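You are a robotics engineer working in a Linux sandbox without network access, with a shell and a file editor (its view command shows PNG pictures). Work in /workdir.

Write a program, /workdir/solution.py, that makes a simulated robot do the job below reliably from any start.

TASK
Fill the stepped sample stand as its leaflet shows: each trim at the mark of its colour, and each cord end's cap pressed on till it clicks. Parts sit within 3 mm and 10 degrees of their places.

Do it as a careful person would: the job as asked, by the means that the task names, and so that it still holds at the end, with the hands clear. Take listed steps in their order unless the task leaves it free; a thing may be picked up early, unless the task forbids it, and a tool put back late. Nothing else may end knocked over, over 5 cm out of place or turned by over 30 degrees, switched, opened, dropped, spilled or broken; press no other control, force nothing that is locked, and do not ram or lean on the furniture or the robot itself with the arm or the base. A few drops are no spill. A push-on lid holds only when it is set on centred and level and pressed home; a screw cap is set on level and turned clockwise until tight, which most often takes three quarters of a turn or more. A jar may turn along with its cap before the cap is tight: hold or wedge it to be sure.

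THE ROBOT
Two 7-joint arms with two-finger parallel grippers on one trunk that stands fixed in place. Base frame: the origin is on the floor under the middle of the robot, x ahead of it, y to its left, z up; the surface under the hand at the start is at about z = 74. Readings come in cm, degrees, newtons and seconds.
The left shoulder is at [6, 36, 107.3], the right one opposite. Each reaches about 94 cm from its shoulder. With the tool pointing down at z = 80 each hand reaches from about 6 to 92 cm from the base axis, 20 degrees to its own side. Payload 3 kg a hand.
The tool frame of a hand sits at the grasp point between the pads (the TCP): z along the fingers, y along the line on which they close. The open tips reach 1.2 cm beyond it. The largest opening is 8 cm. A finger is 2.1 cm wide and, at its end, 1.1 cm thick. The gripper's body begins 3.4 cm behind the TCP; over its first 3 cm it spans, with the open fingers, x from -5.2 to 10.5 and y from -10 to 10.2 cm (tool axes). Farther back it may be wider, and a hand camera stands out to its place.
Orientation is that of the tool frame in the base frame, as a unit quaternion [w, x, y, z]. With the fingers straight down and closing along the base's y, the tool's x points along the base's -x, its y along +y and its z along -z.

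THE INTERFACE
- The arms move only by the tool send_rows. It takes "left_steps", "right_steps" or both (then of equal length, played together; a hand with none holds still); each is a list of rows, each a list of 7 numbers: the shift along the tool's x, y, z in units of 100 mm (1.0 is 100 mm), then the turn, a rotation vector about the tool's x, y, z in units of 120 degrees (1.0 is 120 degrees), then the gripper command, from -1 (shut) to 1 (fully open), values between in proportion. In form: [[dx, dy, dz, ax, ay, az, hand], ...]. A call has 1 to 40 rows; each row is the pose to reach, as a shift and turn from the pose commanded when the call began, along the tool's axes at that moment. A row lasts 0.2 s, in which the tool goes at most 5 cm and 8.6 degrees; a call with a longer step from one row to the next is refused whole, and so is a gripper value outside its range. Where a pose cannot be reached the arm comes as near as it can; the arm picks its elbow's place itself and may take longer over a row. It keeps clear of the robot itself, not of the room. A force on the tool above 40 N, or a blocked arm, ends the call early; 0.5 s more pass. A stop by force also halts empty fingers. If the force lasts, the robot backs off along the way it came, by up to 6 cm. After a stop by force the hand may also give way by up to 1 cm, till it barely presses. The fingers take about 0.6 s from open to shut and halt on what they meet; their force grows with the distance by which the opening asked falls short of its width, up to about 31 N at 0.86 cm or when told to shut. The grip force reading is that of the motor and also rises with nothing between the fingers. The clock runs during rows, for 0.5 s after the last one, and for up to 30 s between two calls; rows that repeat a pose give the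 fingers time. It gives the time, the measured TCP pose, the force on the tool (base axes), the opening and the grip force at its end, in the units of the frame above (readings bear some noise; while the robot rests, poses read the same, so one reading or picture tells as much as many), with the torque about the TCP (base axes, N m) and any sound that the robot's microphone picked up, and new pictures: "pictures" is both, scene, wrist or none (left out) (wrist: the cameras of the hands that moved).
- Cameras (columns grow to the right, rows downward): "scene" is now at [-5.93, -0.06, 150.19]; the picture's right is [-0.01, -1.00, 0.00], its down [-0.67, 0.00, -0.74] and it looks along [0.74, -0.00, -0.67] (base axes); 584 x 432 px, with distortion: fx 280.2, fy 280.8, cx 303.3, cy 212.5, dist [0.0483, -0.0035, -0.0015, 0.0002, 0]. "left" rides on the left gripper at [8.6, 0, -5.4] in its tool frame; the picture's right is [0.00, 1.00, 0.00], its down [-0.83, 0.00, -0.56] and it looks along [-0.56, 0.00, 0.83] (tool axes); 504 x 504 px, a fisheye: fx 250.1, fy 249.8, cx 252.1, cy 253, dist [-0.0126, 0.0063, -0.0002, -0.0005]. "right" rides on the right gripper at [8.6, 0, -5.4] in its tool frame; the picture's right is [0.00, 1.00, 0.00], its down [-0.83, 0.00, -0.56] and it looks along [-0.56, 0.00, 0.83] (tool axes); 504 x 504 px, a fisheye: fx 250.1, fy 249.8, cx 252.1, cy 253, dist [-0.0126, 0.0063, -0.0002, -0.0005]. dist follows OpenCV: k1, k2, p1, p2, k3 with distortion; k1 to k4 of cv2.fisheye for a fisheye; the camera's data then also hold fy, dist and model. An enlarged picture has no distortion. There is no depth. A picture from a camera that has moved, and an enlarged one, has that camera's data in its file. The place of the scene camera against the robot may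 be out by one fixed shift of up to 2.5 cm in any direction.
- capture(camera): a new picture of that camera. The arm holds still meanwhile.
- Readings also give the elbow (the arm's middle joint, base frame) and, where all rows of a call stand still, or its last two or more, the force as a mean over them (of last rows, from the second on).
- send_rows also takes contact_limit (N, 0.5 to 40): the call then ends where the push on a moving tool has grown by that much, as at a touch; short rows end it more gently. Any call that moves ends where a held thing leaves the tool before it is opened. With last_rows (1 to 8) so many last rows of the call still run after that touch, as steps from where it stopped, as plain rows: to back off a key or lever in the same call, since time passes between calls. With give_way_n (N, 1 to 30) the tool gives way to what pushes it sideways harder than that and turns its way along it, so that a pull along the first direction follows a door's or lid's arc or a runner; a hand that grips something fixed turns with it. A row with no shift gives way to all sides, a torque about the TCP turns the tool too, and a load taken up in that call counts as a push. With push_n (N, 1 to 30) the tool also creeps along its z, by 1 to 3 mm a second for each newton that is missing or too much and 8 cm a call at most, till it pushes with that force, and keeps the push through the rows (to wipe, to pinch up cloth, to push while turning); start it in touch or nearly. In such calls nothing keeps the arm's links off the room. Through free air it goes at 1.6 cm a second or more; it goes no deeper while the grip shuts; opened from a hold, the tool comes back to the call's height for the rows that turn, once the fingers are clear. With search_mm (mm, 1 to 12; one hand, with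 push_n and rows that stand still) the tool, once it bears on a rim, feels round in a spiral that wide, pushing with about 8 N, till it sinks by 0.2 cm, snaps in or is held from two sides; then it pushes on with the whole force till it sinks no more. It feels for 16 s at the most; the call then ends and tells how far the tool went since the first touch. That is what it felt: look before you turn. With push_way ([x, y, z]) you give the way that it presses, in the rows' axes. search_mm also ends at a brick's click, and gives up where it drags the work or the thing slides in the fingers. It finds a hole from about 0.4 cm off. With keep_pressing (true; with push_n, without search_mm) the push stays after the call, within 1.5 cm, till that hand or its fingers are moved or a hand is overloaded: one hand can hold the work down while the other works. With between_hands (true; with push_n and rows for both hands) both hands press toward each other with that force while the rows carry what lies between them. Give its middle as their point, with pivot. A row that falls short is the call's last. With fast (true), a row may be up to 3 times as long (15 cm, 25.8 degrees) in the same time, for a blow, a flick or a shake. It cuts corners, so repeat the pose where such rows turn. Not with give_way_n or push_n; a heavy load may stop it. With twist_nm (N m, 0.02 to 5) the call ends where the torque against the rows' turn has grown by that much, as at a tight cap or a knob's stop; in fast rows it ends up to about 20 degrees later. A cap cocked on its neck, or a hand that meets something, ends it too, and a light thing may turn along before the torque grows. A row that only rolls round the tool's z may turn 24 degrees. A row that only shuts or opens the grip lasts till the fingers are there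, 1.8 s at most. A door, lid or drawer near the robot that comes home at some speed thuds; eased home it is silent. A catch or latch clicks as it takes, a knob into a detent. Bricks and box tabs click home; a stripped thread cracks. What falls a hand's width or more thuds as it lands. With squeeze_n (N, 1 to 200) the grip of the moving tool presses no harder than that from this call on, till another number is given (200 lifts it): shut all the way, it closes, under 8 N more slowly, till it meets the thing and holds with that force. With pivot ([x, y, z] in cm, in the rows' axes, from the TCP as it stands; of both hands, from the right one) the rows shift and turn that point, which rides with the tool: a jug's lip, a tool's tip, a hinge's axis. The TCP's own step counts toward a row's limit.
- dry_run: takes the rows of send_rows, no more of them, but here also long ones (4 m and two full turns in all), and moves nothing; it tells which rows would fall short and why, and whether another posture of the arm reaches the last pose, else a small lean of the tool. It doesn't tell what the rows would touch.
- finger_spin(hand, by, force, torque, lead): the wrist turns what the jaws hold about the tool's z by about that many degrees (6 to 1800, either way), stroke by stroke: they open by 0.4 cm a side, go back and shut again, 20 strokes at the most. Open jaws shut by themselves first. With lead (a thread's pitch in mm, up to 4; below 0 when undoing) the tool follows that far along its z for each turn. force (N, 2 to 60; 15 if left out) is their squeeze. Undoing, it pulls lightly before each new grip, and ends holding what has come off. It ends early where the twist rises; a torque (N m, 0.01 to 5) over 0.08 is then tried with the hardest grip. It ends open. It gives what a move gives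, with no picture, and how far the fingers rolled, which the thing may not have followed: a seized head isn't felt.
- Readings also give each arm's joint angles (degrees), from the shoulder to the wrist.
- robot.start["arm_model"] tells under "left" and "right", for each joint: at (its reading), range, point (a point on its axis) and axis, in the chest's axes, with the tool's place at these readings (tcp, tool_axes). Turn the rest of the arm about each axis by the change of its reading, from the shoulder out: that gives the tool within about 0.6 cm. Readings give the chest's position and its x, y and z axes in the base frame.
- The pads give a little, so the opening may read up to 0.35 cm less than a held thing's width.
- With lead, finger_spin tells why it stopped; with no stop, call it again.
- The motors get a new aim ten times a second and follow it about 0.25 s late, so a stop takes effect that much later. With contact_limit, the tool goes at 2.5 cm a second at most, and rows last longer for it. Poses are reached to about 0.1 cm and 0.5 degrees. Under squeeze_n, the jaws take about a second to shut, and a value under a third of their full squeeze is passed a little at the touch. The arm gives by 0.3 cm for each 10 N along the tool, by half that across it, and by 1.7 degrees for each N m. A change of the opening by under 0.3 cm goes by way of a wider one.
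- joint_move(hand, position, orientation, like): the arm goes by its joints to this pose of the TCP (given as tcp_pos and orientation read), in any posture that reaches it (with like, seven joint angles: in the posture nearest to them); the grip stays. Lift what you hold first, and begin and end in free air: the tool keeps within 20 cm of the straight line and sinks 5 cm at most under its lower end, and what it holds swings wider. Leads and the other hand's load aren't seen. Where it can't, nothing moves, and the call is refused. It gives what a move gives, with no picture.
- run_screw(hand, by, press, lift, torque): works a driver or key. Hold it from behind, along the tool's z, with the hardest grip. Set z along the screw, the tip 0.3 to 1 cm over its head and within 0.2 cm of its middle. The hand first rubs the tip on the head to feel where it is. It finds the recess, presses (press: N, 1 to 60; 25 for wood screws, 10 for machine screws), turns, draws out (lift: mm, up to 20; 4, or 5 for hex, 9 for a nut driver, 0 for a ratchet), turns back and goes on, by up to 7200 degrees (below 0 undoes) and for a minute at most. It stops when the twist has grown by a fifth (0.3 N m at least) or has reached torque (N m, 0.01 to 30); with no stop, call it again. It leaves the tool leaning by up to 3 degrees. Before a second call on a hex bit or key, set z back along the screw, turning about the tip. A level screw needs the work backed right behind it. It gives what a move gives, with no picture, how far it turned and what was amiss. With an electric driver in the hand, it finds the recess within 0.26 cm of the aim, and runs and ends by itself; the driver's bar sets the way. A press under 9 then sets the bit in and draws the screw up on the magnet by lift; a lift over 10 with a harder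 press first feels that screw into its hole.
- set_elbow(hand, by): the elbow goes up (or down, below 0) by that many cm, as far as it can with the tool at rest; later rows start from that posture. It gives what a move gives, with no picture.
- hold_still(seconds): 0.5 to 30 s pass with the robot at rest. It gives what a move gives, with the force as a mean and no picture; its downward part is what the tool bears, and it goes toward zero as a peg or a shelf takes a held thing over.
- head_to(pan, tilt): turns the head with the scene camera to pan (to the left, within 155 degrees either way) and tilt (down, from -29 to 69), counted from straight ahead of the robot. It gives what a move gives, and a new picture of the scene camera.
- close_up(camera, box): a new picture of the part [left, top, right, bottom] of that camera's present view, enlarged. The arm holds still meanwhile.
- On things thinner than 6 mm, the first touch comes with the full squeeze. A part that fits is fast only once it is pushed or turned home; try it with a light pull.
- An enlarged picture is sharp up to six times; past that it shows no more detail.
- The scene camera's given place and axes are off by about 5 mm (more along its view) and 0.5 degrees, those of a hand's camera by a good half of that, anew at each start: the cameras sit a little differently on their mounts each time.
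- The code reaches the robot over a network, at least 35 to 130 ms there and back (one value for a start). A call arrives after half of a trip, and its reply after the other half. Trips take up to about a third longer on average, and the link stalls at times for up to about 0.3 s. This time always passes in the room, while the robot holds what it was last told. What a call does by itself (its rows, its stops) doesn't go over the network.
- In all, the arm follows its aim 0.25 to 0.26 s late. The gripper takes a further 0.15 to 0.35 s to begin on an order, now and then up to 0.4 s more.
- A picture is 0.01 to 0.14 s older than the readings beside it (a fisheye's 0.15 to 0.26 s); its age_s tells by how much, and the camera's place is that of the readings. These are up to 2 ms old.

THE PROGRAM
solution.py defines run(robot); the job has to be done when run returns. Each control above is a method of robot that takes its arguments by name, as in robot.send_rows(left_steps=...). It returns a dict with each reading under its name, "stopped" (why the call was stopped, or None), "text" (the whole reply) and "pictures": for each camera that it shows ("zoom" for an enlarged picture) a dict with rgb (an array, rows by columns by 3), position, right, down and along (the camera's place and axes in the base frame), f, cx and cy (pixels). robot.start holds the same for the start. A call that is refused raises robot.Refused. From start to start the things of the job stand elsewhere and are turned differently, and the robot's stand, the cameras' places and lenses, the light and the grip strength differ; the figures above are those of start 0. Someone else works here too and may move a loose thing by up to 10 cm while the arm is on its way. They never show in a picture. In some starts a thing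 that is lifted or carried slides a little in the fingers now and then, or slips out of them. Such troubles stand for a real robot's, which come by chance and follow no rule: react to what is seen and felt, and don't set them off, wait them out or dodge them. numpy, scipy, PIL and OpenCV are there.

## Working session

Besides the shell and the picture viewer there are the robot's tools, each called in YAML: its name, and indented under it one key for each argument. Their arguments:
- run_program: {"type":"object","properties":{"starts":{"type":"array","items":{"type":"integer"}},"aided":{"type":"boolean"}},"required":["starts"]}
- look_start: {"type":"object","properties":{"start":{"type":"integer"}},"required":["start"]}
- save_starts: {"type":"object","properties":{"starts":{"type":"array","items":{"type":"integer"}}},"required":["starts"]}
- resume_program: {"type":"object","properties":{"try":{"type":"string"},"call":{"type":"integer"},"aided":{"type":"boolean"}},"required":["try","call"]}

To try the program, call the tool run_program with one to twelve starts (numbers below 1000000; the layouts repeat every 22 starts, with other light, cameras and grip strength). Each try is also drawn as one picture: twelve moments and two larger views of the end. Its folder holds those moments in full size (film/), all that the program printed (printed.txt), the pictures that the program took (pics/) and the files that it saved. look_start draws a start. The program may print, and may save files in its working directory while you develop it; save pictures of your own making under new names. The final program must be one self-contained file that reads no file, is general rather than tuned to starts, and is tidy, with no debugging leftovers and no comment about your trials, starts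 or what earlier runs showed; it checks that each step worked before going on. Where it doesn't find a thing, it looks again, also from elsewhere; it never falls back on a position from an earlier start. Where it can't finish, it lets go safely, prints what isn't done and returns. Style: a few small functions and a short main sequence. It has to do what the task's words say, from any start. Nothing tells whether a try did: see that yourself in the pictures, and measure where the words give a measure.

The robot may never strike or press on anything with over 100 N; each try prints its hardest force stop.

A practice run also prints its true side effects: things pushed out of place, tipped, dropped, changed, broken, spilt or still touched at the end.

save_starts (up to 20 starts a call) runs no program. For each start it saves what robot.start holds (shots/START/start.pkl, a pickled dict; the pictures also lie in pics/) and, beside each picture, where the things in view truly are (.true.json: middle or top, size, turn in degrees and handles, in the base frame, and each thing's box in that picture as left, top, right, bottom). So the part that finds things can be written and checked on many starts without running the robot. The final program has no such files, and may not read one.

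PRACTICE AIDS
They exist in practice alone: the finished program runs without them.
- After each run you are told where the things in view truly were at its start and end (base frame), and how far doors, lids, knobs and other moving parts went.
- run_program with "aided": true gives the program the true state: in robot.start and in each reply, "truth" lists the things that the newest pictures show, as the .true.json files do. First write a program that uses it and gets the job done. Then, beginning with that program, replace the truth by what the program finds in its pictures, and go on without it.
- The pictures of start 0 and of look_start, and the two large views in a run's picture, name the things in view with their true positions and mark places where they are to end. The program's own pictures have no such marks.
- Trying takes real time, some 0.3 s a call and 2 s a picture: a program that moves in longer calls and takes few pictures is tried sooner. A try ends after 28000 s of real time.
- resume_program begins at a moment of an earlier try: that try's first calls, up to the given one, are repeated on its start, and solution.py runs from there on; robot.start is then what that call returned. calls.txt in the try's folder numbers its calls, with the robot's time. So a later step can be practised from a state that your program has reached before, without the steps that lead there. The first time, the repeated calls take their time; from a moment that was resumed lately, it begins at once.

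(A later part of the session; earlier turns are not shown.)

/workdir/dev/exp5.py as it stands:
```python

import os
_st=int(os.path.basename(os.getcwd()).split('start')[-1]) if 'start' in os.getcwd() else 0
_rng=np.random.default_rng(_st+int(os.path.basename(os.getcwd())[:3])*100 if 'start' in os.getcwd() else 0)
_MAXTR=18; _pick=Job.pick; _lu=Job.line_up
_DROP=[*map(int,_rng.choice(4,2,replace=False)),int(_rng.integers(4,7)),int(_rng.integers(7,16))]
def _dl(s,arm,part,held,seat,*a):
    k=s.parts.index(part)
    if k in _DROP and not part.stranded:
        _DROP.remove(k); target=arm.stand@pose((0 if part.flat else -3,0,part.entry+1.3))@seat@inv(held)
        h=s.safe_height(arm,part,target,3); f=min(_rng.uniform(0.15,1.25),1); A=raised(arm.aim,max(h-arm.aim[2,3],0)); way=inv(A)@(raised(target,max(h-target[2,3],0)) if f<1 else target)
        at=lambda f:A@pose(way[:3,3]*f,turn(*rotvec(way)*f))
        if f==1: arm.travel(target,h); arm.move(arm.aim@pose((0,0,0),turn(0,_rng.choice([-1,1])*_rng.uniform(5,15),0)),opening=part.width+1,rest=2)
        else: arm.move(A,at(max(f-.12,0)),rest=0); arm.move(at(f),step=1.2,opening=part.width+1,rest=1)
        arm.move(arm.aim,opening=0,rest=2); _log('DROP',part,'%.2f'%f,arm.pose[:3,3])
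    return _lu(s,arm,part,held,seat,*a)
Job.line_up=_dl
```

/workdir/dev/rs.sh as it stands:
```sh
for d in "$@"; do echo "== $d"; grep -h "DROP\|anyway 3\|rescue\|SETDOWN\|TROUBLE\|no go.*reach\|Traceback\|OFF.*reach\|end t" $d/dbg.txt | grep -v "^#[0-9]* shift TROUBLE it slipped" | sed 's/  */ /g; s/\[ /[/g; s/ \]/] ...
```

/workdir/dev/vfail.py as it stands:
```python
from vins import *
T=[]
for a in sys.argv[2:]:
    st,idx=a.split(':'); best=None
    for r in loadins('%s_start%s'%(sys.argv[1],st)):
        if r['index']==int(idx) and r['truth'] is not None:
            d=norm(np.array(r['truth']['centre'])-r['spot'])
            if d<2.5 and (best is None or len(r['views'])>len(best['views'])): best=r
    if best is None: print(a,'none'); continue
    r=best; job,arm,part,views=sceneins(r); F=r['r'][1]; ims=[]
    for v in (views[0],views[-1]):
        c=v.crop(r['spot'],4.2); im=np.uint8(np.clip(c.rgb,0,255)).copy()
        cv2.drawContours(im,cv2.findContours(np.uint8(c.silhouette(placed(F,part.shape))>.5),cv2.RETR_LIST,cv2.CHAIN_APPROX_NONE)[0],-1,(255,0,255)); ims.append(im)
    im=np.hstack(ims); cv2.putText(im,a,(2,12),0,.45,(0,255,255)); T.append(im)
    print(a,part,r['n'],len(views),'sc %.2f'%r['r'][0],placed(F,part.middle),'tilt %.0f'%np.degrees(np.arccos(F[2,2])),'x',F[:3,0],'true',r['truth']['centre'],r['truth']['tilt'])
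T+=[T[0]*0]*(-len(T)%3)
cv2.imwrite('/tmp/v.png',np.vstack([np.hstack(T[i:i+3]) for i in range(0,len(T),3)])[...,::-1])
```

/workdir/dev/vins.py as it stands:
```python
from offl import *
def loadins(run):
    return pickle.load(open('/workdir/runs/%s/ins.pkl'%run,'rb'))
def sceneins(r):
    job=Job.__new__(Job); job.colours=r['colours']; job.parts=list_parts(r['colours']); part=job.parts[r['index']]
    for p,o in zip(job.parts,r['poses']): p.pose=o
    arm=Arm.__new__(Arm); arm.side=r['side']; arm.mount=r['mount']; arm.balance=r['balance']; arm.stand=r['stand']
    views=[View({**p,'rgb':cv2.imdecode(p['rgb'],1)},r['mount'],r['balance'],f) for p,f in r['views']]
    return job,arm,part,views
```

run_program:
  starts: [0,1,2,3,4,5,6,7]
  aided: true

```text
start 0: the program ran to its end; ended at 77 s after 52 calls; force stops 0; side effects: none; picture: runs/026_start0/film.png
truly, at the start (base frame, cm): d-ring middle [67.8, 25.7, 76.2], turned -69.0 degrees; d-ring middle [74.7, 36.5, 76.3], turned -69.0 degrees; d-ring middle [82.3, 31.3, 76.4], turned -69.0 degrees; d-ring middle [65.0, 32.8, 76.6], turned -69.0 degrees; strap slider middle [77.5, 29.4, 76.3], turned -69.0 degrees; strap slider middle [69.9, 34.6, 76.3], turned -69.0 degrees; strap slider middle [79.6, 38.4, 76.3], turned -69.0 degrees; cord end bell middle [80.9, -34.7, 76.2], turned -106.0 degrees; cord end bell middle [83.7, -24.7, 76.2], turned -106.0 degrees; cord end bell middle [82.3, -29.7, 76.2], turned -106.0 degrees; cord bead middle [67.4, -11.2, 75.1], turned -85.0 degrees; cord bead middle [67.9, -3.3, 75.1], turned -69.0 degrees; cord bead middle [64.3, 1.5, 75.1], turned -128.0 degrees; cord end cap middle [76.2, -27.9, 75.8], turned -106.0 degrees; cord end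 cap middle [74.7, -32.9, 75.8], turned -106.0 degrees; cord end cap middle [77.6, -22.9, 75.8], turned -106.0 degrees
truly, at the end (base frame, cm): d-ring middle [67.8, 25.7, 76.2], turned -69.0 degrees; d-ring middle [74.7, 36.5, 76.3], turned -69.0 degrees; d-ring middle [82.3, 31.3, 76.4], turned -69.0 degrees; d-ring middle [65.0, 32.8, 76.6], turned -69.0 degrees; strap slider middle [77.5, 29.4, 76.3], turned -69.0 degrees; strap slider middle [69.9, 34.6, 76.3], turned -69.0 degrees; strap slider middle [79.6, 38.4, 76.3], turned -69.0 degrees; cord end bell middle [80.9, -34.7, 76.2], turned -106.0 degrees; cord end bell middle [83.7, -24.7, 76.2], turned -106.0 degrees; cord end bell middle [82.3, -29.7, 76.2], turned -106.0 degrees; cord bead middle [67.4, -11.2, 75.1], turned -85.0 degrees; cord bead middle [67.9, -3.3, 75.1], turned -69.0 degrees; cord bead middle [64.3, 1.5, 75.1], turned -128.0 degrees; cord end cap middle [76.2, -27.9, 75.8], turned -106.0 degrees; cord end cap middle [74.7, -32.9, 75.8], turned -106.0 degrees; cord end cap middle [77.6, -22.9, 75.8], turned -106.0 degrees
EXC  "solution.py", line 805, in plan
    points = self.obstacles(arm, part)
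  File "solution.py", line 785, in obstacles
    return np.vstack(points + self.woodwork * part.upset)
                              ~~~~~~~~~~~~~~^~~~~~~~~~~~
TypeError: can't multiply sequence by non-int of type 'numpy.bool'

start 1: the program ran to its end; ended at 80 s after 52 calls; force stops 0; side effects: none; picture: runs/026_start1/film.png
truly, at the start (base frame, cm): d-ring middle [67.9, 31.9, 76.2], turned -103.0 degrees; d-ring middle [79.8, 36.9, 76.3], turned -103.0 degrees; d-ring middle [83.1, 28.3, 76.4], turned -103.0 degrees; d-ring middle [69.7, 39.3, 76.6], turned -103.0 degrees; strap slider middle [78.1, 29.5, 76.3], turned -103.0 degrees; strap slider middle [74.8, 38.1, 76.3], turned -103.0 degrees; strap slider middle [84.9, 35.7, 76.3], turned -103.0 degrees; cord end bell middle [77.6, -31.5, 76.2], turned -83.0 degrees; cord end bell middle [76.3, -21.2, 76.2], turned -83.0 degrees; cord end bell middle [76.9, -26.4, 76.2], turned -83.0 degrees; cord bead middle [62.3, 5.5, 75.1], turned -104.0 degrees; cord bead middle [65.0, 12.2, 75.1], turned -71.0 degrees; cord bead middle [66.9, -4.5, 75.1], turned -93.0 degrees; cord end cap middle [70.6, -27.2, 75.8], turned -83.0 degrees; cord end cap middle [71.2, -32.3, 75.8], turned -83.0 degrees; cord end cap middle [69.9, -22.0, 75.8], turned -83.0 degrees
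truly, at the end (base frame, cm): d-ring middle [67.9, 31.9, 76.2], turned -103.0 degrees; d-ring middle [79.8, 36.9, 76.3], turned -103.0 degrees; d-ring middle [83.1, 28.3, 76.4], turned -103.0 degrees; d-ring middle [69.7, 39.3, 76.6], turned -103.0 degrees; strap slider middle [78.1, 29.5, 76.3], turned -103.0 degrees; strap slider middle [74.8, 38.1, 76.3], turned -103.0 degrees; strap slider middle [84.9, 35.7, 76.3], turned -103.0 degrees; cord end bell middle [77.6, -31.5, 76.2], turned -83.0 degrees; cord end bell middle [76.3, -21.2, 76.2], turned -83.0 degrees; cord end bell middle [76.9, -26.4, 76.2], turned -83.0 degrees; cord bead middle [62.3, 5.5, 75.1], turned -104.0 degrees; cord bead middle [65.0, 12.2, 75.1], turned -71.0 degrees; cord bead middle [66.9, -4.5, 75.1], turned -93.0 degrees; cord end cap middle [70.6, -27.2, 75.8], turned -83.0 degrees; cord end cap middle [71.2, -32.3, 75.8], turned -83.0 degrees; cord end cap middle [69.9, -22.0, 75.8], turned -83.0 degrees
EXC  "solution.py", line 805, in plan
    points = self.obstacles(arm, part)
  File "solution.py", line 785, in obstacles
    return np.vstack(points + self.woodwork * part.upset)
                              ~~~~~~~~~~~~~~^~~~~~~~~~~~
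TypeError: can't multiply sequence by non-int of type 'numpy.bool'

start 2: the program ran to its end; ended at 77 s after 52 calls; force stops 0; side effects: none; picture: runs/026_start2/film.png
truly, at the start (base frame, cm): d-ring middle [60.3, 24.5, 76.2], turned -87.0 degrees; d-ring middle [70.3, 32.6, 76.3], turned -87.0 degrees; d-ring middle [75.8, 25.3, 76.4], turned -87.0 degrees; d-ring middle [59.9, 32.1, 76.6], turned -87.0 degrees; strap slider middle [70.6, 25.0, 76.3], turned -87.0 degrees; strap slider middle [65.1, 32.4, 76.3], turned -87.0 degrees; strap slider middle [75.5, 32.9, 76.3], turned -87.0 degrees; cord end bell middle [71.2, -30.5, 76.2], turned -108.0 degrees; cord end bell middle [74.4, -20.6, 76.2], turned -108.0 degrees; cord end bell middle [72.8, -25.6, 76.2], turned -108.0 degrees; cord bead middle [62.2, -4.5, 75.1], turned -110.0 degrees; cord bead middle [65.4, 14.0, 75.1], turned -68.0 degrees; cord bead middle [65.0, 7.1, 75.1], turned -126.0 degrees; cord end cap middle [66.7, -23.6, 75.8], turned -108.0 degrees; cord end cap middle [65.1, -28.6, 75.8], turned -108.0 degrees; cord end cap middle [68.3, -18.7, 75.8], turned -108.0 degrees
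truly, at the end (base frame, cm): d-ring middle [60.3, 24.5, 76.2], turned -87.0 degrees; d-ring middle [70.3, 32.6, 76.3], turned -87.0 degrees; d-ring middle [75.8, 25.3, 76.4], turned -87.0 degrees; d-ring middle [59.9, 32.1, 76.6], turned -87.0 degrees; strap slider middle [70.6, 25.0, 76.3], turned -87.0 degrees; strap slider middle [65.1, 32.4, 76.3], turned -87.0 degrees; strap slider middle [75.5, 32.9, 76.3], turned -87.0 degrees; cord end bell middle [71.2, -30.5, 76.2], turned -108.0 degrees; cord end bell middle [74.4, -20.6, 76.2], turned -108.0 degrees; cord end bell middle [72.8, -25.6, 76.2], turned -108.0 degrees; cord bead middle [62.2, -4.5, 75.1], turned -110.0 degrees; cord bead middle [65.4, 14.0, 75.1], turned -68.0 degrees; cord bead middle [65.0, 7.1, 75.1], turned -126.0 degrees; cord end cap middle [66.7, -23.6, 75.8], turned -108.0 degrees; cord end cap middle [65.1, -28.6, 75.8], turned -108.0 degrees; cord end cap middle [68.3, -18.7, 75.8], turned -108.0 degrees
EXC  "solution.py", line 805, in plan
    points = self.obstacles(arm, part)
  File "solution.py", line 785, in obstacles
    return np.vstack(points + self.woodwork * part.upset)
                              ~~~~~~~~~~~~~~^~~~~~~~~~~~
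TypeError: can't multiply sequence by non-int of type 'numpy.bool'

start 3: the program ran to its end; ended at 79 s after 52 calls; force stops 0; side effects: none; picture: runs/026_start3/film.png
truly, at the start (base frame, cm): d-ring middle [69.3, 34.7, 76.2], turned -120.0 degrees; d-ring middle [82.1, 36.0, 76.3], turned -120.0 degrees; d-ring middle [82.7, 26.9, 76.4], turned -120.0 degrees; d-ring middle [73.1, 41.3, 76.6], turned -120.0 degrees; strap slider middle [78.2, 29.5, 76.3], turned -120.0 degrees; strap slider middle [77.6, 38.7, 76.3], turned -120.0 degrees; strap slider middle [86.6, 33.4, 76.3], turned -120.0 degrees; cord end bell middle [82.2, -36.1, 76.2], turned -113.0 degrees; cord end bell middle [86.3, -26.5, 76.2], turned -113.0 degrees; cord end bell middle [84.3, -31.3, 76.2], turned -113.0 degrees; cord bead middle [65.4, -5.3, 75.1], turned -78.0 degrees; cord bead middle [67.3, 15.7, 75.1], turned -115.0 degrees; cord bead middle [66.1, -0.7, 75.1], turned -65.0 degrees; cord end cap middle [78.4, -28.8, 75.8], turned -113.0 degrees; cord end cap middle [76.3, -33.6, 75.8], turned -113.0 degrees; cord end cap middle [80.4, -24.0, 75.8], turned -113.0 degrees
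truly, at the end (base frame, cm): d-ring middle [69.3, 34.7, 76.2], turned -120.0 degrees; d-ring middle [82.1, 36.0, 76.3], turned -120.0 degrees; d-ring middle [82.7, 26.9, 76.4], turned -120.0 degrees; d-ring middle [73.1, 41.3, 76.6], turned -120.0 degrees; strap slider middle [78.2, 29.5, 76.3], turned -120.0 degrees; strap slider middle [77.6, 38.7, 76.3], turned -120.0 degrees; strap slider middle [86.6, 33.4, 76.3], turned -120.0 degrees; cord end bell middle [82.2, -36.1, 76.2], turned -113.0 degrees; cord end bell middle [86.3, -26.5, 76.2], turned -113.0 degrees; cord end bell middle [84.3, -31.3, 76.2], turned -113.0 degrees; cord bead middle [65.4, -5.3, 75.1], turned -78.0 degrees; cord bead middle [67.3, 15.7, 75.1], turned -115.0 degrees; cord bead middle [66.1, -0.7, 75.1], turned -65.0 degrees; cord end cap middle [78.4, -28.8, 75.8], turned -113.0 degrees; cord end cap middle [76.3, -33.6, 75.8], turned -113.0 degrees; cord end cap middle [80.4, -24.0, 75.8], turned -113.0 degrees
EXC  "solution.py", line 805, in plan
    points = self.obstacles(arm, part)
  File "solution.py", line 785, in obstacles
    return np.vstack(points + self.woodwork * part.upset)
                              ~~~~~~~~~~~~~~^~~~~~~~~~~~
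TypeError: can't multiply sequence by non-int of type 'numpy.bool'

start 4: the program ran to its end; ended at 77 s after 52 calls; force stops 0; side effects: none; picture: runs/026_start4/film.png
truly, at the start (base frame, cm): d-ring middle [64.7, 32.8, 76.2], turned -120.0 degrees; d-ring middle [77.5, 34.2, 76.3], turned -120.0 degrees; d-ring middle [78.2, 25.0, 76.4], turned -120.0 degrees; d-ring middle [68.5, 39.4, 76.6], turned -120.0 degrees; strap slider middle [73.7, 27.6, 76.3], turned -120.0 degrees; strap slider middle [73.0, 36.8, 76.3], turned -120.0 degrees; strap slider middle [82.0, 31.6, 76.3], turned -120.0 degrees; cord end bell middle [77.0, -27.8, 76.2], turned -89.0 degrees; cord end bell middle [76.8, -17.4, 76.2], turned -89.0 degrees; cord end bell middle [76.9, -22.6, 76.2], turned -89.0 degrees; cord bead middle [70.5, -10.3, 75.1], turned -116.0 degrees; cord bead middle [69.7, 12.5, 75.1], turned -98.0 degrees; cord bead middle [69.2, -4.5, 75.1], turned -65.0 degrees; cord end cap middle [70.5, -22.7, 75.8], turned -89.0 degrees; cord end cap middle [70.6, -27.9, 75.8], turned -89.0 degrees; cord end cap middle [70.4, -17.5, 75.8], turned -89.0 degrees
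truly, at the end (base frame, cm): d-ring middle [64.7, 32.8, 76.2], turned -120.0 degrees; d-ring middle [77.5, 34.2, 76.3], turned -120.0 degrees; d-ring middle [78.2, 25.0, 76.4], turned -120.0 degrees; d-ring middle [68.5, 39.4, 76.6], turned -120.0 degrees; strap slider middle [73.7, 27.6, 76.3], turned -120.0 degrees; strap slider middle [73.0, 36.8, 76.3], turned -120.0 degrees; strap slider middle [82.0, 31.6, 76.3], turned -120.0 degrees; cord end bell middle [77.0, -27.8, 76.2], turned -89.0 degrees; cord end bell middle [76.8, -17.4, 76.2], turned -89.0 degrees; cord end bell middle [76.9, -22.6, 76.2], turned -89.0 degrees; cord bead middle [70.5, -10.3, 75.1], turned -116.0 degrees; cord bead middle [69.7, 12.5, 75.1], turned -98.0 degrees; cord bead middle [69.2, -4.5, 75.1], turned -65.0 degrees; cord end cap middle [70.5, -22.7, 75.8], turned -89.0 degrees; cord end cap middle [70.6, -27.9, 75.8], turned -89.0 degrees; cord end cap middle [70.4, -17.5, 75.8], turned -89.0 degrees
EXC  "solution.py", line 805, in plan
    points = self.obstacles(arm, part)
  File "solution.py", line 785, in obstacles
    return np.vstack(points + self.woodwork * part.upset)
                              ~~~~~~~~~~~~~~^~~~~~~~~~~~
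TypeError: can't multiply sequence by non-int of type 'numpy.bool'

start 5: the program ran to its end; ended at 78 s after 52 calls; force stops 0; side effects: none; picture: runs/026_start5/film.png
truly, at the start (base frame, cm): d-ring middle [69.6, 28.2, 76.2], turned -107.0 degrees; d-ring middle [81.7, 32.5, 76.3], turned -107.0 degrees; d-ring middle [84.5, 23.8, 76.4], turned -107.0 degrees; d-ring middle [71.7, 35.5, 76.6], turned -107.0 degrees; strap slider middle [79.6, 25.3, 76.3], turned -107.0 degrees; strap slider middle [76.7, 34.0, 76.3], turned -107.0 degrees; strap slider middle [86.7, 31.1, 76.3], turned -107.0 degrees; cord end bell middle [71.6, -27.8, 76.2], turned -77.0 degrees; cord end bell middle [69.3, -17.7, 76.2], turned -77.0 degrees; cord end bell middle [70.4, -22.7, 76.2], turned -77.0 degrees; cord bead middle [70.6, -6.4, 75.1], turned -76.0 degrees; cord bead middle [70.3, 15.0, 75.1], turned -64.0 degrees; cord bead middle [69.5, 3.4, 75.1], turned -53.0 degrees; cord end cap middle [64.2, -24.2, 75.8], turned -77.0 degrees; cord end cap middle [65.4, -29.2, 75.8], turned -77.0 degrees; cord end cap middle [63.0, -19.1, 75.8], turned -77.0 degrees
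truly, at the end (base frame, cm): d-ring middle [69.6, 28.2, 76.2], turned -107.0 degrees; d-ring middle [81.7, 32.5, 76.3], turned -107.0 degrees; d-ring middle [84.5, 23.8, 76.4], turned -107.0 degrees; d-ring middle [71.7, 35.5, 76.6], turned -107.0 degrees; strap slider middle [79.6, 25.3, 76.3], turned -107.0 degrees; strap slider middle [76.7, 34.0, 76.3], turned -107.0 degrees; strap slider middle [86.7, 31.1, 76.3], turned -107.0 degrees; cord end bell middle [71.6, -27.8, 76.2], turned -77.0 degrees; cord end bell middle [69.3, -17.7, 76.2], turned -77.0 degrees; cord end bell middle [70.4, -22.7, 76.2], turned -77.0 degrees; cord bead middle [70.6, -6.4, 75.1], turned -76.0 degrees; cord bead middle [70.3, 15.0, 75.1], turned -64.0 degrees; cord bead middle [69.5, 3.4, 75.1], turned -53.0 degrees; cord end cap middle [64.2, -24.2, 75.8], turned -77.0 degrees; cord end cap middle [65.4, -29.2, 75.8], turned -77.0 degrees; cord end cap middle [63.0, -19.1, 75.8], turned -77.0 degrees
EXC  "solution.py", line 805, in plan
    points = self.obstacles(arm, part)
  File "solution.py", line 785, in obstacles
    return np.vstack(points + self.woodwork * part.upset)
                              ~~~~~~~~~~~~~~^~~~~~~~~~~~
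TypeError: can't multiply sequence by non-int of type 'numpy.bool'

start 6: the program ran to its end; ended at 78 s after 52 calls; force stops 0; side effects: none; picture: runs/026_start6/film.png
truly, at the start (base frame, cm): d-ring middle [68.6, 23.6, 76.2], turned -55.0 degrees; d-ring middle [72.9, 35.8, 76.3], turned -55.0 degrees; d-ring middle [81.5, 32.5, 76.4], turned -55.0 degrees; d-ring middle [64.3, 29.8, 76.6], turned -55.0 degrees; strap slider middle [77.2, 29.5, 76.3], turned -55.0 degrees; strap slider middle [68.6, 32.8, 76.3], turned -55.0 degrees; strap slider middle [77.1, 38.7, 76.3], turned -55.0 degrees; cord end bell middle [82.8, -31.0, 76.2], turned -121.0 degrees; cord end bell middle [88.2, -22.1, 76.2], turned -121.0 degrees; cord end bell middle [85.5, -26.6, 76.2], turned -121.0 degrees; cord bead middle [61.5, 1.4, 75.1], turned -125.0 degrees; cord bead middle [68.1, 15.1, 75.1], turned -61.0 degrees; cord bead middle [69.4, -7.5, 75.1], turned -109.0 degrees; cord end cap middle [80.0, -23.3, 75.8], turned -121.0 degrees; cord end cap middle [77.3, -27.8, 75.8], turned -121.0 degrees; cord end cap middle [82.7, -18.8, 75.8], turned -121.0 degrees
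truly, at the end (base frame, cm): d-ring middle [68.6, 23.6, 76.2], turned -55.0 degrees; d-ring middle [72.9, 35.8, 76.3], turned -55.0 degrees; d-ring middle [81.5, 32.5, 76.4], turned -55.0 degrees; d-ring middle [64.3, 29.8, 76.6], turned -55.0 degrees; strap slider middle [77.2, 29.5, 76.3], turned -55.0 degrees; strap slider middle [68.6, 32.8, 76.3], turned -55.0 degrees; strap slider middle [77.1, 38.7, 76.3], turned -55.0 degrees; cord end bell middle [82.8, -31.0, 76.2], turned -121.0 degrees; cord end bell middle [88.2, -22.1, 76.2], turned -121.0 degrees; cord end bell middle [85.5, -26.6, 76.2], turned -121.0 degrees; cord bead middle [61.5, 1.4, 75.1], turned -125.0 degrees; cord bead middle [68.1, 15.1, 75.1], turned -61.0 degrees; cord bead middle [69.4, -7.5, 75.1], turned -109.0 degrees; cord end cap middle [80.0, -23.3, 75.8], turned -121.0 degrees; cord end cap middle [77.3, -27.8, 75.8], turned -121.0 degrees; cord end cap middle [82.7, -18.8, 75.8], turned -121.0 degrees
EXC  "solution.py", line 805, in plan
    points = self.obstacles(arm, part)
  File "solution.py", line 785, in obstacles
    return np.vstack(points + self.woodwork * part.upset)
                              ~~~~~~~~~~~~~~^~~~~~~~~~~~
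TypeError: can't multiply sequence by non-int of type 'numpy.bool'

start 7: the program ran to its end; ended at 81 s after 52 calls; force stops 0; side effects: none; picture: runs/026_start7/film.png
truly, at the start (base frame, cm): d-ring middle [70.0, 23.6, 76.2], turned -73.0 degrees; d-ring middle [77.7, 33.9, 76.3], turned -73.0 degrees; d-ring middle [84.9, 28.1, 76.4], turned -73.0 degrees; d-ring middle [67.8, 30.9, 76.6], turned -73.0 degrees; strap slider middle [79.9, 26.6, 76.3], turned -73.0 degrees; strap slider middle [72.7, 32.4, 76.3], turned -73.0 degrees; strap slider middle [82.7, 35.4, 76.3], turned -73.0 degrees; cord end bell middle [85.0, -30.2, 76.2], turned -96.0 degrees; cord end bell middle [86.1, -19.8, 76.2], turned -96.0 degrees; cord end bell middle [85.5, -25.0, 76.2], turned -96.0 degrees; cord bead middle [67.7, -4.0, 75.1], turned -118.0 degrees; cord bead middle [68.6, 13.1, 75.1], turned -66.0 degrees; cord bead middle [70.5, 1.5, 75.1], turned -114.0 degrees; cord end cap middle [79.2, -24.3, 75.8], turned -96.0 degrees; cord end cap middle [78.6, -29.5, 75.8], turned -96.0 degrees; cord end cap middle [79.7, -19.1, 75.8], turned -96.0 degrees
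truly, at the end (base frame, cm): d-ring middle [70.0, 23.6, 76.2], turned -73.0 degrees; d-ring middle [77.7, 33.9, 76.3], turned -73.0 degrees; d-ring middle [84.9, 28.1, 76.4], turned -73.0 degrees; d-ring middle [67.8, 30.9, 76.6], turned -73.0 degrees; strap slider middle [79.9, 26.6, 76.3], turned -73.0 degrees; strap slider middle [72.7, 32.4, 76.3], turned -73.0 degrees; strap slider middle [82.7, 35.4, 76.3], turned -73.0 degrees; cord end bell middle [85.0, -30.2, 76.2], turned -96.0 degrees; cord end bell middle [86.1, -19.8, 76.2], turned -96.0 degrees; cord end bell middle [85.5, -25.0, 76.2], turned -96.0 degrees; cord bead middle [67.7, -4.0, 75.1], turned -118.0 degrees; cord bead middle [68.6, 13.1, 75.1], turned -66.0 degrees; cord bead middle [70.5, 1.5, 75.1], turned -114.0 degrees; cord end cap middle [79.2, -24.3, 75.8], turned -96.0 degrees; cord end cap middle [78.6, -29.5, 75.8], turned -96.0 degrees; cord end cap middle [79.7, -19.1, 75.8], turned -96.0 degrees
EXC  "solution.py", line 805, in plan
    points = self.obstacles(arm, part)
  File "solution.py", line 785, in obstacles
    return np.vstack(points + self.woodwork * part.upset)
                              ~~~~~~~~~~~~~~^~~~~~~~~~~~
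TypeError: can't multiply sequence by non-int of type 'numpy.bool'
```

```bash
cd /workdir && sed -i 's/points + self.woodwork \* part.upset)/points + (self.woodwork if part.upset else []))/' dev/sol.py && cat dev/sol.py dev/dbg.py dev/exp5.py > solution.py; rm -rf runs/026_*
```

```text
(no output)
```

run_program:
  starts: [0,1]
  aided: true

```text
start 0: the program ran to its end; ended at 1420 s after 944 calls; force stops 0; side effects: none; picture: runs/027_start0/film.png
truly, at the start (base frame, cm): d-ring middle [67.8, 25.7, 76.2], turned -69.0 degrees; d-ring middle [74.7, 36.5, 76.3], turned -69.0 degrees; d-ring middle [82.3, 31.3, 76.4], turned -69.0 degrees; d-ring middle [65.0, 32.8, 76.6], turned -69.0 degrees; strap slider middle [77.5, 29.4, 76.3], turned -69.0 degrees; strap slider middle [69.9, 34.6, 76.3], turned -69.0 degrees; strap slider middle [79.6, 38.4, 76.3], turned -69.0 degrees; cord end bell middle [80.9, -34.7, 76.2], turned -106.0 degrees; cord end bell middle [83.7, -24.7, 76.2], turned -106.0 degrees; cord end bell middle [82.3, -29.7, 76.2], turned -106.0 degrees; cord bead middle [67.4, -11.2, 75.1], turned -85.0 degrees; cord bead middle [67.9, -3.3, 75.1], turned -69.0 degrees; cord bead middle [64.3, 1.5, 75.1], turned -128.0 degrees; cord end cap middle [76.2, -27.9, 75.8], turned -106.0 degrees; cord end cap middle [74.7, -32.9, 75.8], turned -106.0 degrees; cord end cap middle [77.6, -22.9, 75.8], turned -106.0 degrees
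truly, at the end (base frame, cm): d-ring middle [88.7, 12.9, 80.1], turned -90.0 degrees; d-ring middle [88.7, 6.4, 80.2], turned -89.0 degrees; d-ring middle [88.7, -0.6, 80.3], turned -90.0 degrees; d-ring middle [88.7, -8.2, 80.5], turned -90.0 degrees; strap slider middle [83.2, 10.8, 78.6], turned -90.0 degrees; strap slider middle [83.2, 2.5, 78.6], turned 90.0 degrees; strap slider middle [83.2, -6.6, 78.6], turned -90.0 degrees; cord end bell middle [77.3, 14.1, 76.9], turned -99.0 degrees; cord end bell middle [77.3, 9.2, 76.9], turned -76.0 degrees; cord end bell middle [77.3, 4.4, 76.9], turned 62.0 degrees; cord bead middle [77.2, -0.8, 76.7], turned -69.0 degrees; cord bead middle [77.3, -5.6, 76.7], turned -47.0 degrees; cord bead middle [77.3, -10.4, 76.7], turned -131.0 degrees; cord end cap middle [77.3, 14.1, 78.6], turned -107.0 degrees; cord end cap middle [77.3, 9.2, 78.6], turned -107.0 degrees; cord end cap middle [77.3, 4.4, 78.6], turned -106.0 degrees
green D-ring: it slipped out
black D-ring: it slipped out
purple slider: it slipped out
yellow bell: it slipped out

start 1: the program ran to its end; ended at 1970 s after 1408 calls; force stops 0; side effects: none; picture: runs/027_start1/film.png
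truly, at the start (base frame, cm): d-ring middle [67.9, 31.9, 76.2], turned -103.0 degrees; d-ring middle [79.8, 36.9, 76.3], turned -103.0 degrees; d-ring middle [83.1, 28.3, 76.4], turned -103.0 degrees; d-ring middle [69.7, 39.3, 76.6], turned -103.0 degrees; strap slider middle [78.1, 29.5, 76.3], turned -103.0 degrees; strap slider middle [74.8, 38.1, 76.3], turned -103.0 degrees; strap slider middle [84.9, 35.7, 76.3], turned -103.0 degrees; cord end bell middle [77.6, -31.5, 76.2], turned -83.0 degrees; cord end bell middle [76.3, -21.2, 76.2], turned -83.0 degrees; cord end bell middle [76.9, -26.4, 76.2], turned -83.0 degrees; cord bead middle [62.3, 5.5, 75.1], turned -104.0 degrees; cord bead middle [65.0, 12.2, 75.1], turned -71.0 degrees; cord bead middle [66.9, -4.5, 75.1], turned -93.0 degrees; cord end cap middle [70.6, -27.2, 75.8], turned -83.0 degrees; cord end cap middle [71.2, -32.3, 75.8], turned -83.0 degrees; cord end cap middle [69.9, -22.0, 75.8], turned -83.0 degrees
truly, at the end (base frame, cm): d-ring middle [85.0, 20.4, 74.2], turned -109.0 degrees; d-ring middle [88.7, -0.7, 80.3], turned -90.0 degrees; d-ring middle [88.7, -8.3, 80.5], turned -90.0 degrees; strap slider middle [83.2, 10.8, 78.6], turned -91.0 degrees; strap slider middle [83.2, 2.4, 78.6], turned -90.0 degrees; strap slider middle [83.2, -6.7, 78.6], turned 90.0 degrees; cord end bell middle [77.3, 14.0, 76.9], turned -54.0 degrees; cord end bell middle [77.3, 9.1, 76.9], turned -62.0 degrees; cord end bell middle [77.4, 4.4, 76.9], turned -38.0 degrees; cord bead middle [77.4, -0.8, 76.7], turned 134.0 degrees; cord bead middle [77.3, -5.6, 76.7], turned -71.0 degrees; cord bead middle [77.4, -10.4, 76.7], turned -78.0 degrees; cord end cap middle [77.3, 14.0, 78.6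], turned -69.0 degrees; cord end cap middle [77.3, 9.1, 78.6], turned -86.0 degrees; cord end cap middle [77.4, 4.4, 78.6], turned -85.0 degrees; trim board middle [76.4, 33.7, 74.8], turned -104.0 degrees
red D-ring: it slipped out
blue D-ring: it slipped out
red D-ring: no hand can get at it
red D-ring: no hand can get at it
red D-ring: no hand can get at it
red D-ring: no hand can get at it
red D-ring: no hand can get at it
red D-ring: no hand can get at it
red D-ring: no hand can get at it
yellow slider: it slipped out
green bead: it slipped out
red D-ring: no hand can get at it
red D-ring: no hand can get at it
red D-ring: no hand can get at it
red D-ring: no hand can get at it
Not in place: red D-ring
```

```bash
cd /workdir; W=170 sh dev/rs.sh runs/027_start0 runs/027_start1 | grep -v "no hand" | awk '!(/red D-ring/ && ++n>5)'; cat > /tmp/c.py <<'EOF'
import cv2,sys
im=cv2.imread('/workdir/runs/%s/film.png'%sys.argv[1]); cv2.imwrite('/tmp/v.png',im[600:])
EOF
rm -f /tmp/v.png; python3 dev/vfail.py 027 1:1
```

```text
== runs/027_start0
#65 DROP green D-ring 1.00 [82.85 -6.64 81.7]
#87 anyway 3 green D-ring 0.91 [84.5 -6.6 78.44] tilt 63 az 0 hd 0 | true-fit [-0.1 0. 0.16] tilt 64 yaw -90.0 sunk 0.0
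#87 anyway 3 green bead 0.35 [84.05 -6.6 75.58] tilt 89 az 91 hd 91 | true-fit [-16.15 3.3 -0.48] tilt 0 yaw -69.0 sunk 0.0
#101 rescue green D-ring -0.06 right span 5.0 pitch 125 cam +1 from [82.98 -6.61 77.67] 0 to [-10. -12. -1.35] up 0.0 180 t 155.2
#118 SETDOWN green D-ring [63.45 -10.16 74.04] tilt 90 az -180 hd -180 | true-fit [-0.05 -0.14 0.26] tilt 90 yaw 91.0
#141 anyway 3 green D-ring 0.92 [63.37 -10.27 74.16] tilt 90 az -179 hd -179 | true-fit [-0.07 -0.03 0.04] tilt 90 yaw 91.0 sunk 0.0
#155 DROP black D-ring 0.47 [78.01 19.62 83.02]
#193 anyway 3 black D-ring 0.75 [77.06 18.57 74.35] tilt 88 az 10 hd 10 | true-fit [0.04 0.03 -0.15] tilt 90 yaw -80.0 sunk 0.0
#269 rescue black D-ring 0.50 left span 2.5 pitch 90 cam -0 from [75.81 18.35 74.31] -80 to [-7. 12. -1.35] up 0.0 180 t 427.2
#289 SETDOWN black D-ring [66.67 13.8 74.34] tilt 90 az 180 hd 180 | true-fit [-0.07 0. -0.04] tilt 90 yaw 89.0
#312 anyway 3 black D-ring 0.75 [66.59 13.95 74.33] tilt 90 az 179 hd 179 | true-fit [0.01 -0.05 -0.13] tilt 90 yaw 89.0 sunk 0.0
#312 rescue green D-ring 0.29 right span 5.0 pitch 59 cam +1 from [65.07 -10.23 74.16] -179 to [10.8 0. 3.2] up 1.0 -0 t 498.6
#336 SETDOWN green D-ring [85.91 1.8 80.59] tilt 2 az 6 hd 1 | true-fit [-0.11 0. -0.09] tilt 2 yaw -90.0
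#358 anyway 3 green D-ring 0.90 [85.76 1.89 80.42] tilt 0 az 0 hd 0 | true-fit [0.04 -0.09 0.08] tilt 0 yaw -90.0 sunk 0.0
#382 rescue black D-ring 0.62 left span 3.0 pitch 59 cam +1 from [67.87 13.93 74.34] 179 to [-0.5 8. 0.] up 1.0 0 t 610.8
#406 SETDOWN black D-ring [74.38 9.91 77.07] tilt 4 az -1 hd 0 | true-fit [0.12 -0.01 -0.17] tilt 3 yaw -89.0
#426 anyway 3 black D-ring 0.69 [74.33 10.03 76.8] tilt 0 az 0 hd 0 | true-fit [0.07 -0.13 0.1] tilt 0 yaw -89.0 sunk 0.0
#462 DROP purple slider 1.00 [83.62 2.36 81.87]
#482 anyway 3 purple slider 0.91 [80.18 2.95 77.37] tilt 89 az 2 hd 2 | true-fit [0.02 -0.05 0.03] tilt 90 yaw -89.0 sunk 0.0
#482 anyway 3 purple bead 0.50 [79.81 3.78 77.35] tilt 66 az 84 hd 83 | true-fit [-11.91 -7.08 -2.25] tilt 0 yaw -69.0 sunk 0.0
#490 rescue purple slider 0.83 right span 4.2 pitch 59 cam +1 from [81.63 2.99 77.39] -178 to [5.25 0. 1.6] up 1.0 -0 t 781.5
#512 SETDOWN purple slider [80.33 1.74 78.69] tilt 3 az -3 hd 0 | true-fit [-0.13 -0.04 0.01] tilt 2 yaw 91.0
#534 anyway 3 purple slider 0.90 [80.11 1.77 78.57] tilt 0 az 0 hd 1 | true-fit [-0.01 -0.07 0.03] tilt 0 yaw 91.0 sunk 0.0
#641 DROP yellow bell 1.00 [74.58 4.19 80.76]
#663 anyway 3 yellow bell 0.95 [71.74 3.88 74.97] tilt 81 az -179 hd -179 | true-fit [0.06 -0.08 0.03] tilt 79 yaw -100.0 sunk 0.0
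#687 rescue yellow bell 0.97 left span 2.2 pitch 59 cam +1 from [73.07 3.89 74.77] -179 to [5.75 0. 1.6] up 1.0 0 t 1072.7
#711 SETDOWN yellow bell [80.86 1.72 78.54] tilt 1 az -87 hd 0 | true-fit [-0.06 0.08 0.06] tilt 2 yaw 48.0
#731 anyway 3 yellow bell 0.93 [80.79 1.89 78.47] tilt 0 az 0 hd -0 | true-fit [0.01 -0.09 0.03] tilt 0 yaw 48.0 sunk 0.0
#944 end t 1419.7 real 1325
== runs/027_start1
#137 DROP red D-ring 0.57 [85.07 19.35 85.39]
#157 anyway 3 red D-ring 0.92 [85.04 20.36 74.21] tilt 89 az -18 hd -18 | true-fit [-0.04 0.04 -0.01] tilt 90 yaw -109.0 sunk 0.0
#175 DROP blue D-ring 0.23 [83.66 22.01 85.35]
#195 anyway 3 red D-ring 0.90 [85.03 20.39 74.27] tilt 90 az -18 hd -18 | true-fit [-0.03 0.01 -0.07] tilt 90 yaw -109.0 sunk 0.0
#213 anyway 3 blue D-ring 0.91 [82. 18.56 75.57] tilt 148 az -102 hd 168 | true-fit [-0. 0.04 0.03] tilt 149 yaw 78.0 sunk 0.0
#219 rescue blue D-ring 0.91 left span 0.5 pitch 180 cam -0 from [82.17 19.35 76.87] -102 to [-10. -12. 1.46] up -1.0 -180 t 302.3
#241 SETDOWN blue D-ring [64.96 -10.34 75.58] tilt 179 az -70 hd 180 | true-fit [0.04 0.14 -0.08] tilt 178 yaw -90.0
#266 anyway 3 blue D-ring 0.89 [64.91 -9.99 75.39] tilt 169 az -89 hd -1 | true-fit [0.09 -0.01 0.11] tilt 170 yaw -90.0 sunk 0.0
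#266 rescue red D-ring -2.20 left span 3.5 pitch 110 cam +1 from [83.72 20.81 74.26] -18 to [-13. 10. -1.35] up 0.0 180 t 370.3
#286 anyway 3 red D-ring 0.91 [85.04 20.34 74.26] tilt 90 az -18 hd -18 | true-fit [-0.04 0.06 -0.06] tilt 90 yaw -109.0 sunk 0.0
#292 rescue blue D-ring 0.98 right span 0.5 pitch 180 cam -0 from [64.91 -9.69 76.89] -91 to [-10. -12. 1.46] up -1.0 -0 t 408.0
#313 SETDOWN blue D-ring [64.96 -10.13 75.43] tilt 179 az 21 hd 0 | true-fit [0.04 -0.07 0.07] tilt 178 yaw -90.0
#336 anyway 3 blue D-ring 0.90 [65.01 -10.35 75.39] tilt 169 az 89 hd 0 | true-fit [0.09 -0.05 0.11] tilt 170 yaw -90.0 sunk 0.0
#362 rescue blue D-ring 0.98 right span 0.5 pitch 180 cam -0 from [65. -10.63 76.9] -90 to [-10. -12. 1.46] up -1.0 -0 t 496.9
#383 SETDOWN blue D-ring [65.08 -10.13 75.43] tilt 179 az 158 hd 0 | true-fit [0.02 0.03 0.07] tilt 180 yaw -90.0
#406 anyway 3 blue D-ring 0.90 [65.03 -9.88 75.36] tilt 169 az -89 hd -0 | true-fit [0.07 -0.02 0.14] tilt 170 yaw -90.0 sunk 0.0
#432 rescue blue D-ring 0.98 right span 0.5 pitch 180 cam -0 from [65.03 -9.59 76.86] -90 to [-10. -12. 1.46] up -1.0 -0 t 589.1
#453 SETDOWN blue D-ring [65.07 -10.21 75.4] tilt 179 az 177 hd 0 | true-fit [0.03 -0.09 0.1] tilt 179 yaw -90.0
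#476 anyway 3 blue D-ring 0.89 [65.04 -10.5 75.43] tilt 169 az 89 hd 0 | true-fit [0.06 0. 0.07] tilt 170 yaw -90.0 sunk 0.0
#502 rescue blue D-ring 0.98 right span 0.5 pitch 180 cam -0 from [65.04 -10.79 76.94] -90 to [-10. -12. 1.46] up -1.0 -0 t 683.2
#523 SETDOWN blue D-ring [64.91 -10.17 75.48] tilt 179 az 76 hd 0 | true-fit [0.09 0.07 0.02] tilt 180 yaw -89.0
#546 anyway 3 blue D-ring 0.90 [64.93 -9.9 75.36] tilt 169 az -89 hd -180 | true-fit [0.07 0. 0.14] tilt 170 yaw -89.0 sunk 0.0
#572 rescue blue D-ring 0.98 right span 0.5 pitch 180 cam -0 from [64.93 -9.6 76.86] -90 to [-10. -12. 1.46] up -1.0 -0 t 777.7
#593 SETDOWN blue D-ring [64.99 -10.15 75.37] tilt 178 az 171 hd 0 | true-fit [0.01 -0.05 0.13] tilt 178 yaw -90.0
#616 anyway 3 blue D-ring 0.89 [64.95 -10.44 75.39] tilt 169 az 89 hd 0 | true-fit [0.05 -0.06 0.11] tilt 170 yaw -90.0 sunk 0.0
#642 rescue blue D-ring 0.98 right span 0.5 pitch 180 cam -0 from [64.95 -10.72 76.89] -90 to [-10. -12. 1.46] up -1.0 -0 t 870.0
#663 SETDOWN blue D-ring [64.94 -10.12 75.39] tilt 179 az 81 hd -0 | true-fit [0.06 0.02 0.11] tilt 179 yaw -91.0
#740 DROP yellow slider 1.00 [83. -6.66 82.03]
#762 anyway 3 yellow slider 0.91 [84.09 -6.7 78.36] tilt 62 az -0 hd -0 | true-fit [0.11 0. 0.14] tilt 64 yaw -90.0 sunk 0.0
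#762 anyway 3 yellow bell 0.45 [83.94 -6.81 79.02] tilt 90 az -179 hd -179 | true-fit [-7.64 -14.39 -2.82] tilt 0 yaw -83.0 sunk 0.0
#776 rescue yellow slider 0.20 right span 5.0 pitch 90 cam +1 from [82.81 -6.7 77.68] -0 to [-10. -12. -1.35] up 0.0 180 t 1069.1
#794 SETDOWN yellow slider [63.2 -10.26 74.51] tilt 89 az 180 hd 180 | true-fit [-0.1 -0.04 0.49] tilt 119 yaw 89.0
#817 anyway 3 yellow slider 0.90 [63.1 -10.41 74.41] tilt 78 az 1 hd 1 | true-fit [0.1 0.01 0.19] tilt 102 yaw 91.0 sunk 0.0
#817 rescue yellow slider 0.98 right span 5.0 pitch 59 cam +1 from [61.68 -10.42 74.11] 1 to [5.25 0. 1.6] up 1.0 0 t 1129.2
#836 SETDOWN yellow slider [80.4 1.66 78.55] tilt 1 az -3 hd -0 | true-fit [-0.1 0.04 0.15] tilt 179 yaw 90.0
#858 anyway 3 yellow slider 0.93 [80.24 1.67 78.64] tilt 0 az 0 hd 0 | true-fit [-0.04 0.03 -0.04] tilt 180 yaw 90.0 sunk 0.0
#1028 DROP green bead 0.57 [69.13 1.84 83.42]
#1048 anyway 3 green bead 0.93 [67.37 6.67 75.09] tilt 0 az 0 hd -0 | true-fit [0.03 0.03 0.01] tilt 180 yaw 112.0 sunk 0.0
#1178 anyway 3 blue D-ring 0.90 [65.62 -10.31 74.15] tilt 91 az 2 hd 2 | true-fit [0.08 0.01 0.05] tilt 90 yaw -88.0 sunk 0.0
#1178 rescue blue D-ring 0.98 right span 4.2 pitch 90 cam +1 from [64.09 -10.37 74.19] 2 to [-7. 0. -1.35] up 0.0 180 t 1638.5
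#1193 SETDOWN blue D-ring [66.47 1.8 74.2] tilt 90 az 180 hd 180 | true-fit [0.03 0. 0.1] tilt 88 yaw 90.0
#1218 anyway 3 blue D-ring 0.89 [66.45 1.77 74.27] tilt 90 az -180 hd -180 | true-fit [0.05 0.03 -0.07] tilt 90 yaw 90.0 sunk 0.0
#1254 anyway 3 blue D-ring 0.89 [66.47 1.78 74.27] tilt 89 az -180 hd -180 | true-fit [0.03 0.02 -0.07] tilt 90 yaw 90.0 sunk 0.0
#1254 rescue blue D-ring 0.61 left span 4.2 pitch 59 cam +1 from [68. 1.78 74.25] -180 to [-0.5 2. 0.] up 1.0 0 t 1756.5
#1276 SETDOWN blue D-ring [74.62 3.63 77.26] tilt 1 az 2 hd -0 | true-fit [-0.02 0.07 -0.06] tilt 2 yaw -90.0
#1296 anyway 3 blue D-ring 0.91 [74.59 3.69 77.12] tilt 0 az 0 hd 0 | true-fit [0.01 0.01 -0.02] tilt 0 yaw -90.0 sunk 0.0
#1408 end t 1970.3 real 1858
1:1 red D-ring 157 3 sc 0.92 [85.04 20.36 74.21] tilt 89 x [ 0.02  0.01 -1.  ] true [85.0, 20.4, 74.2] 90
```

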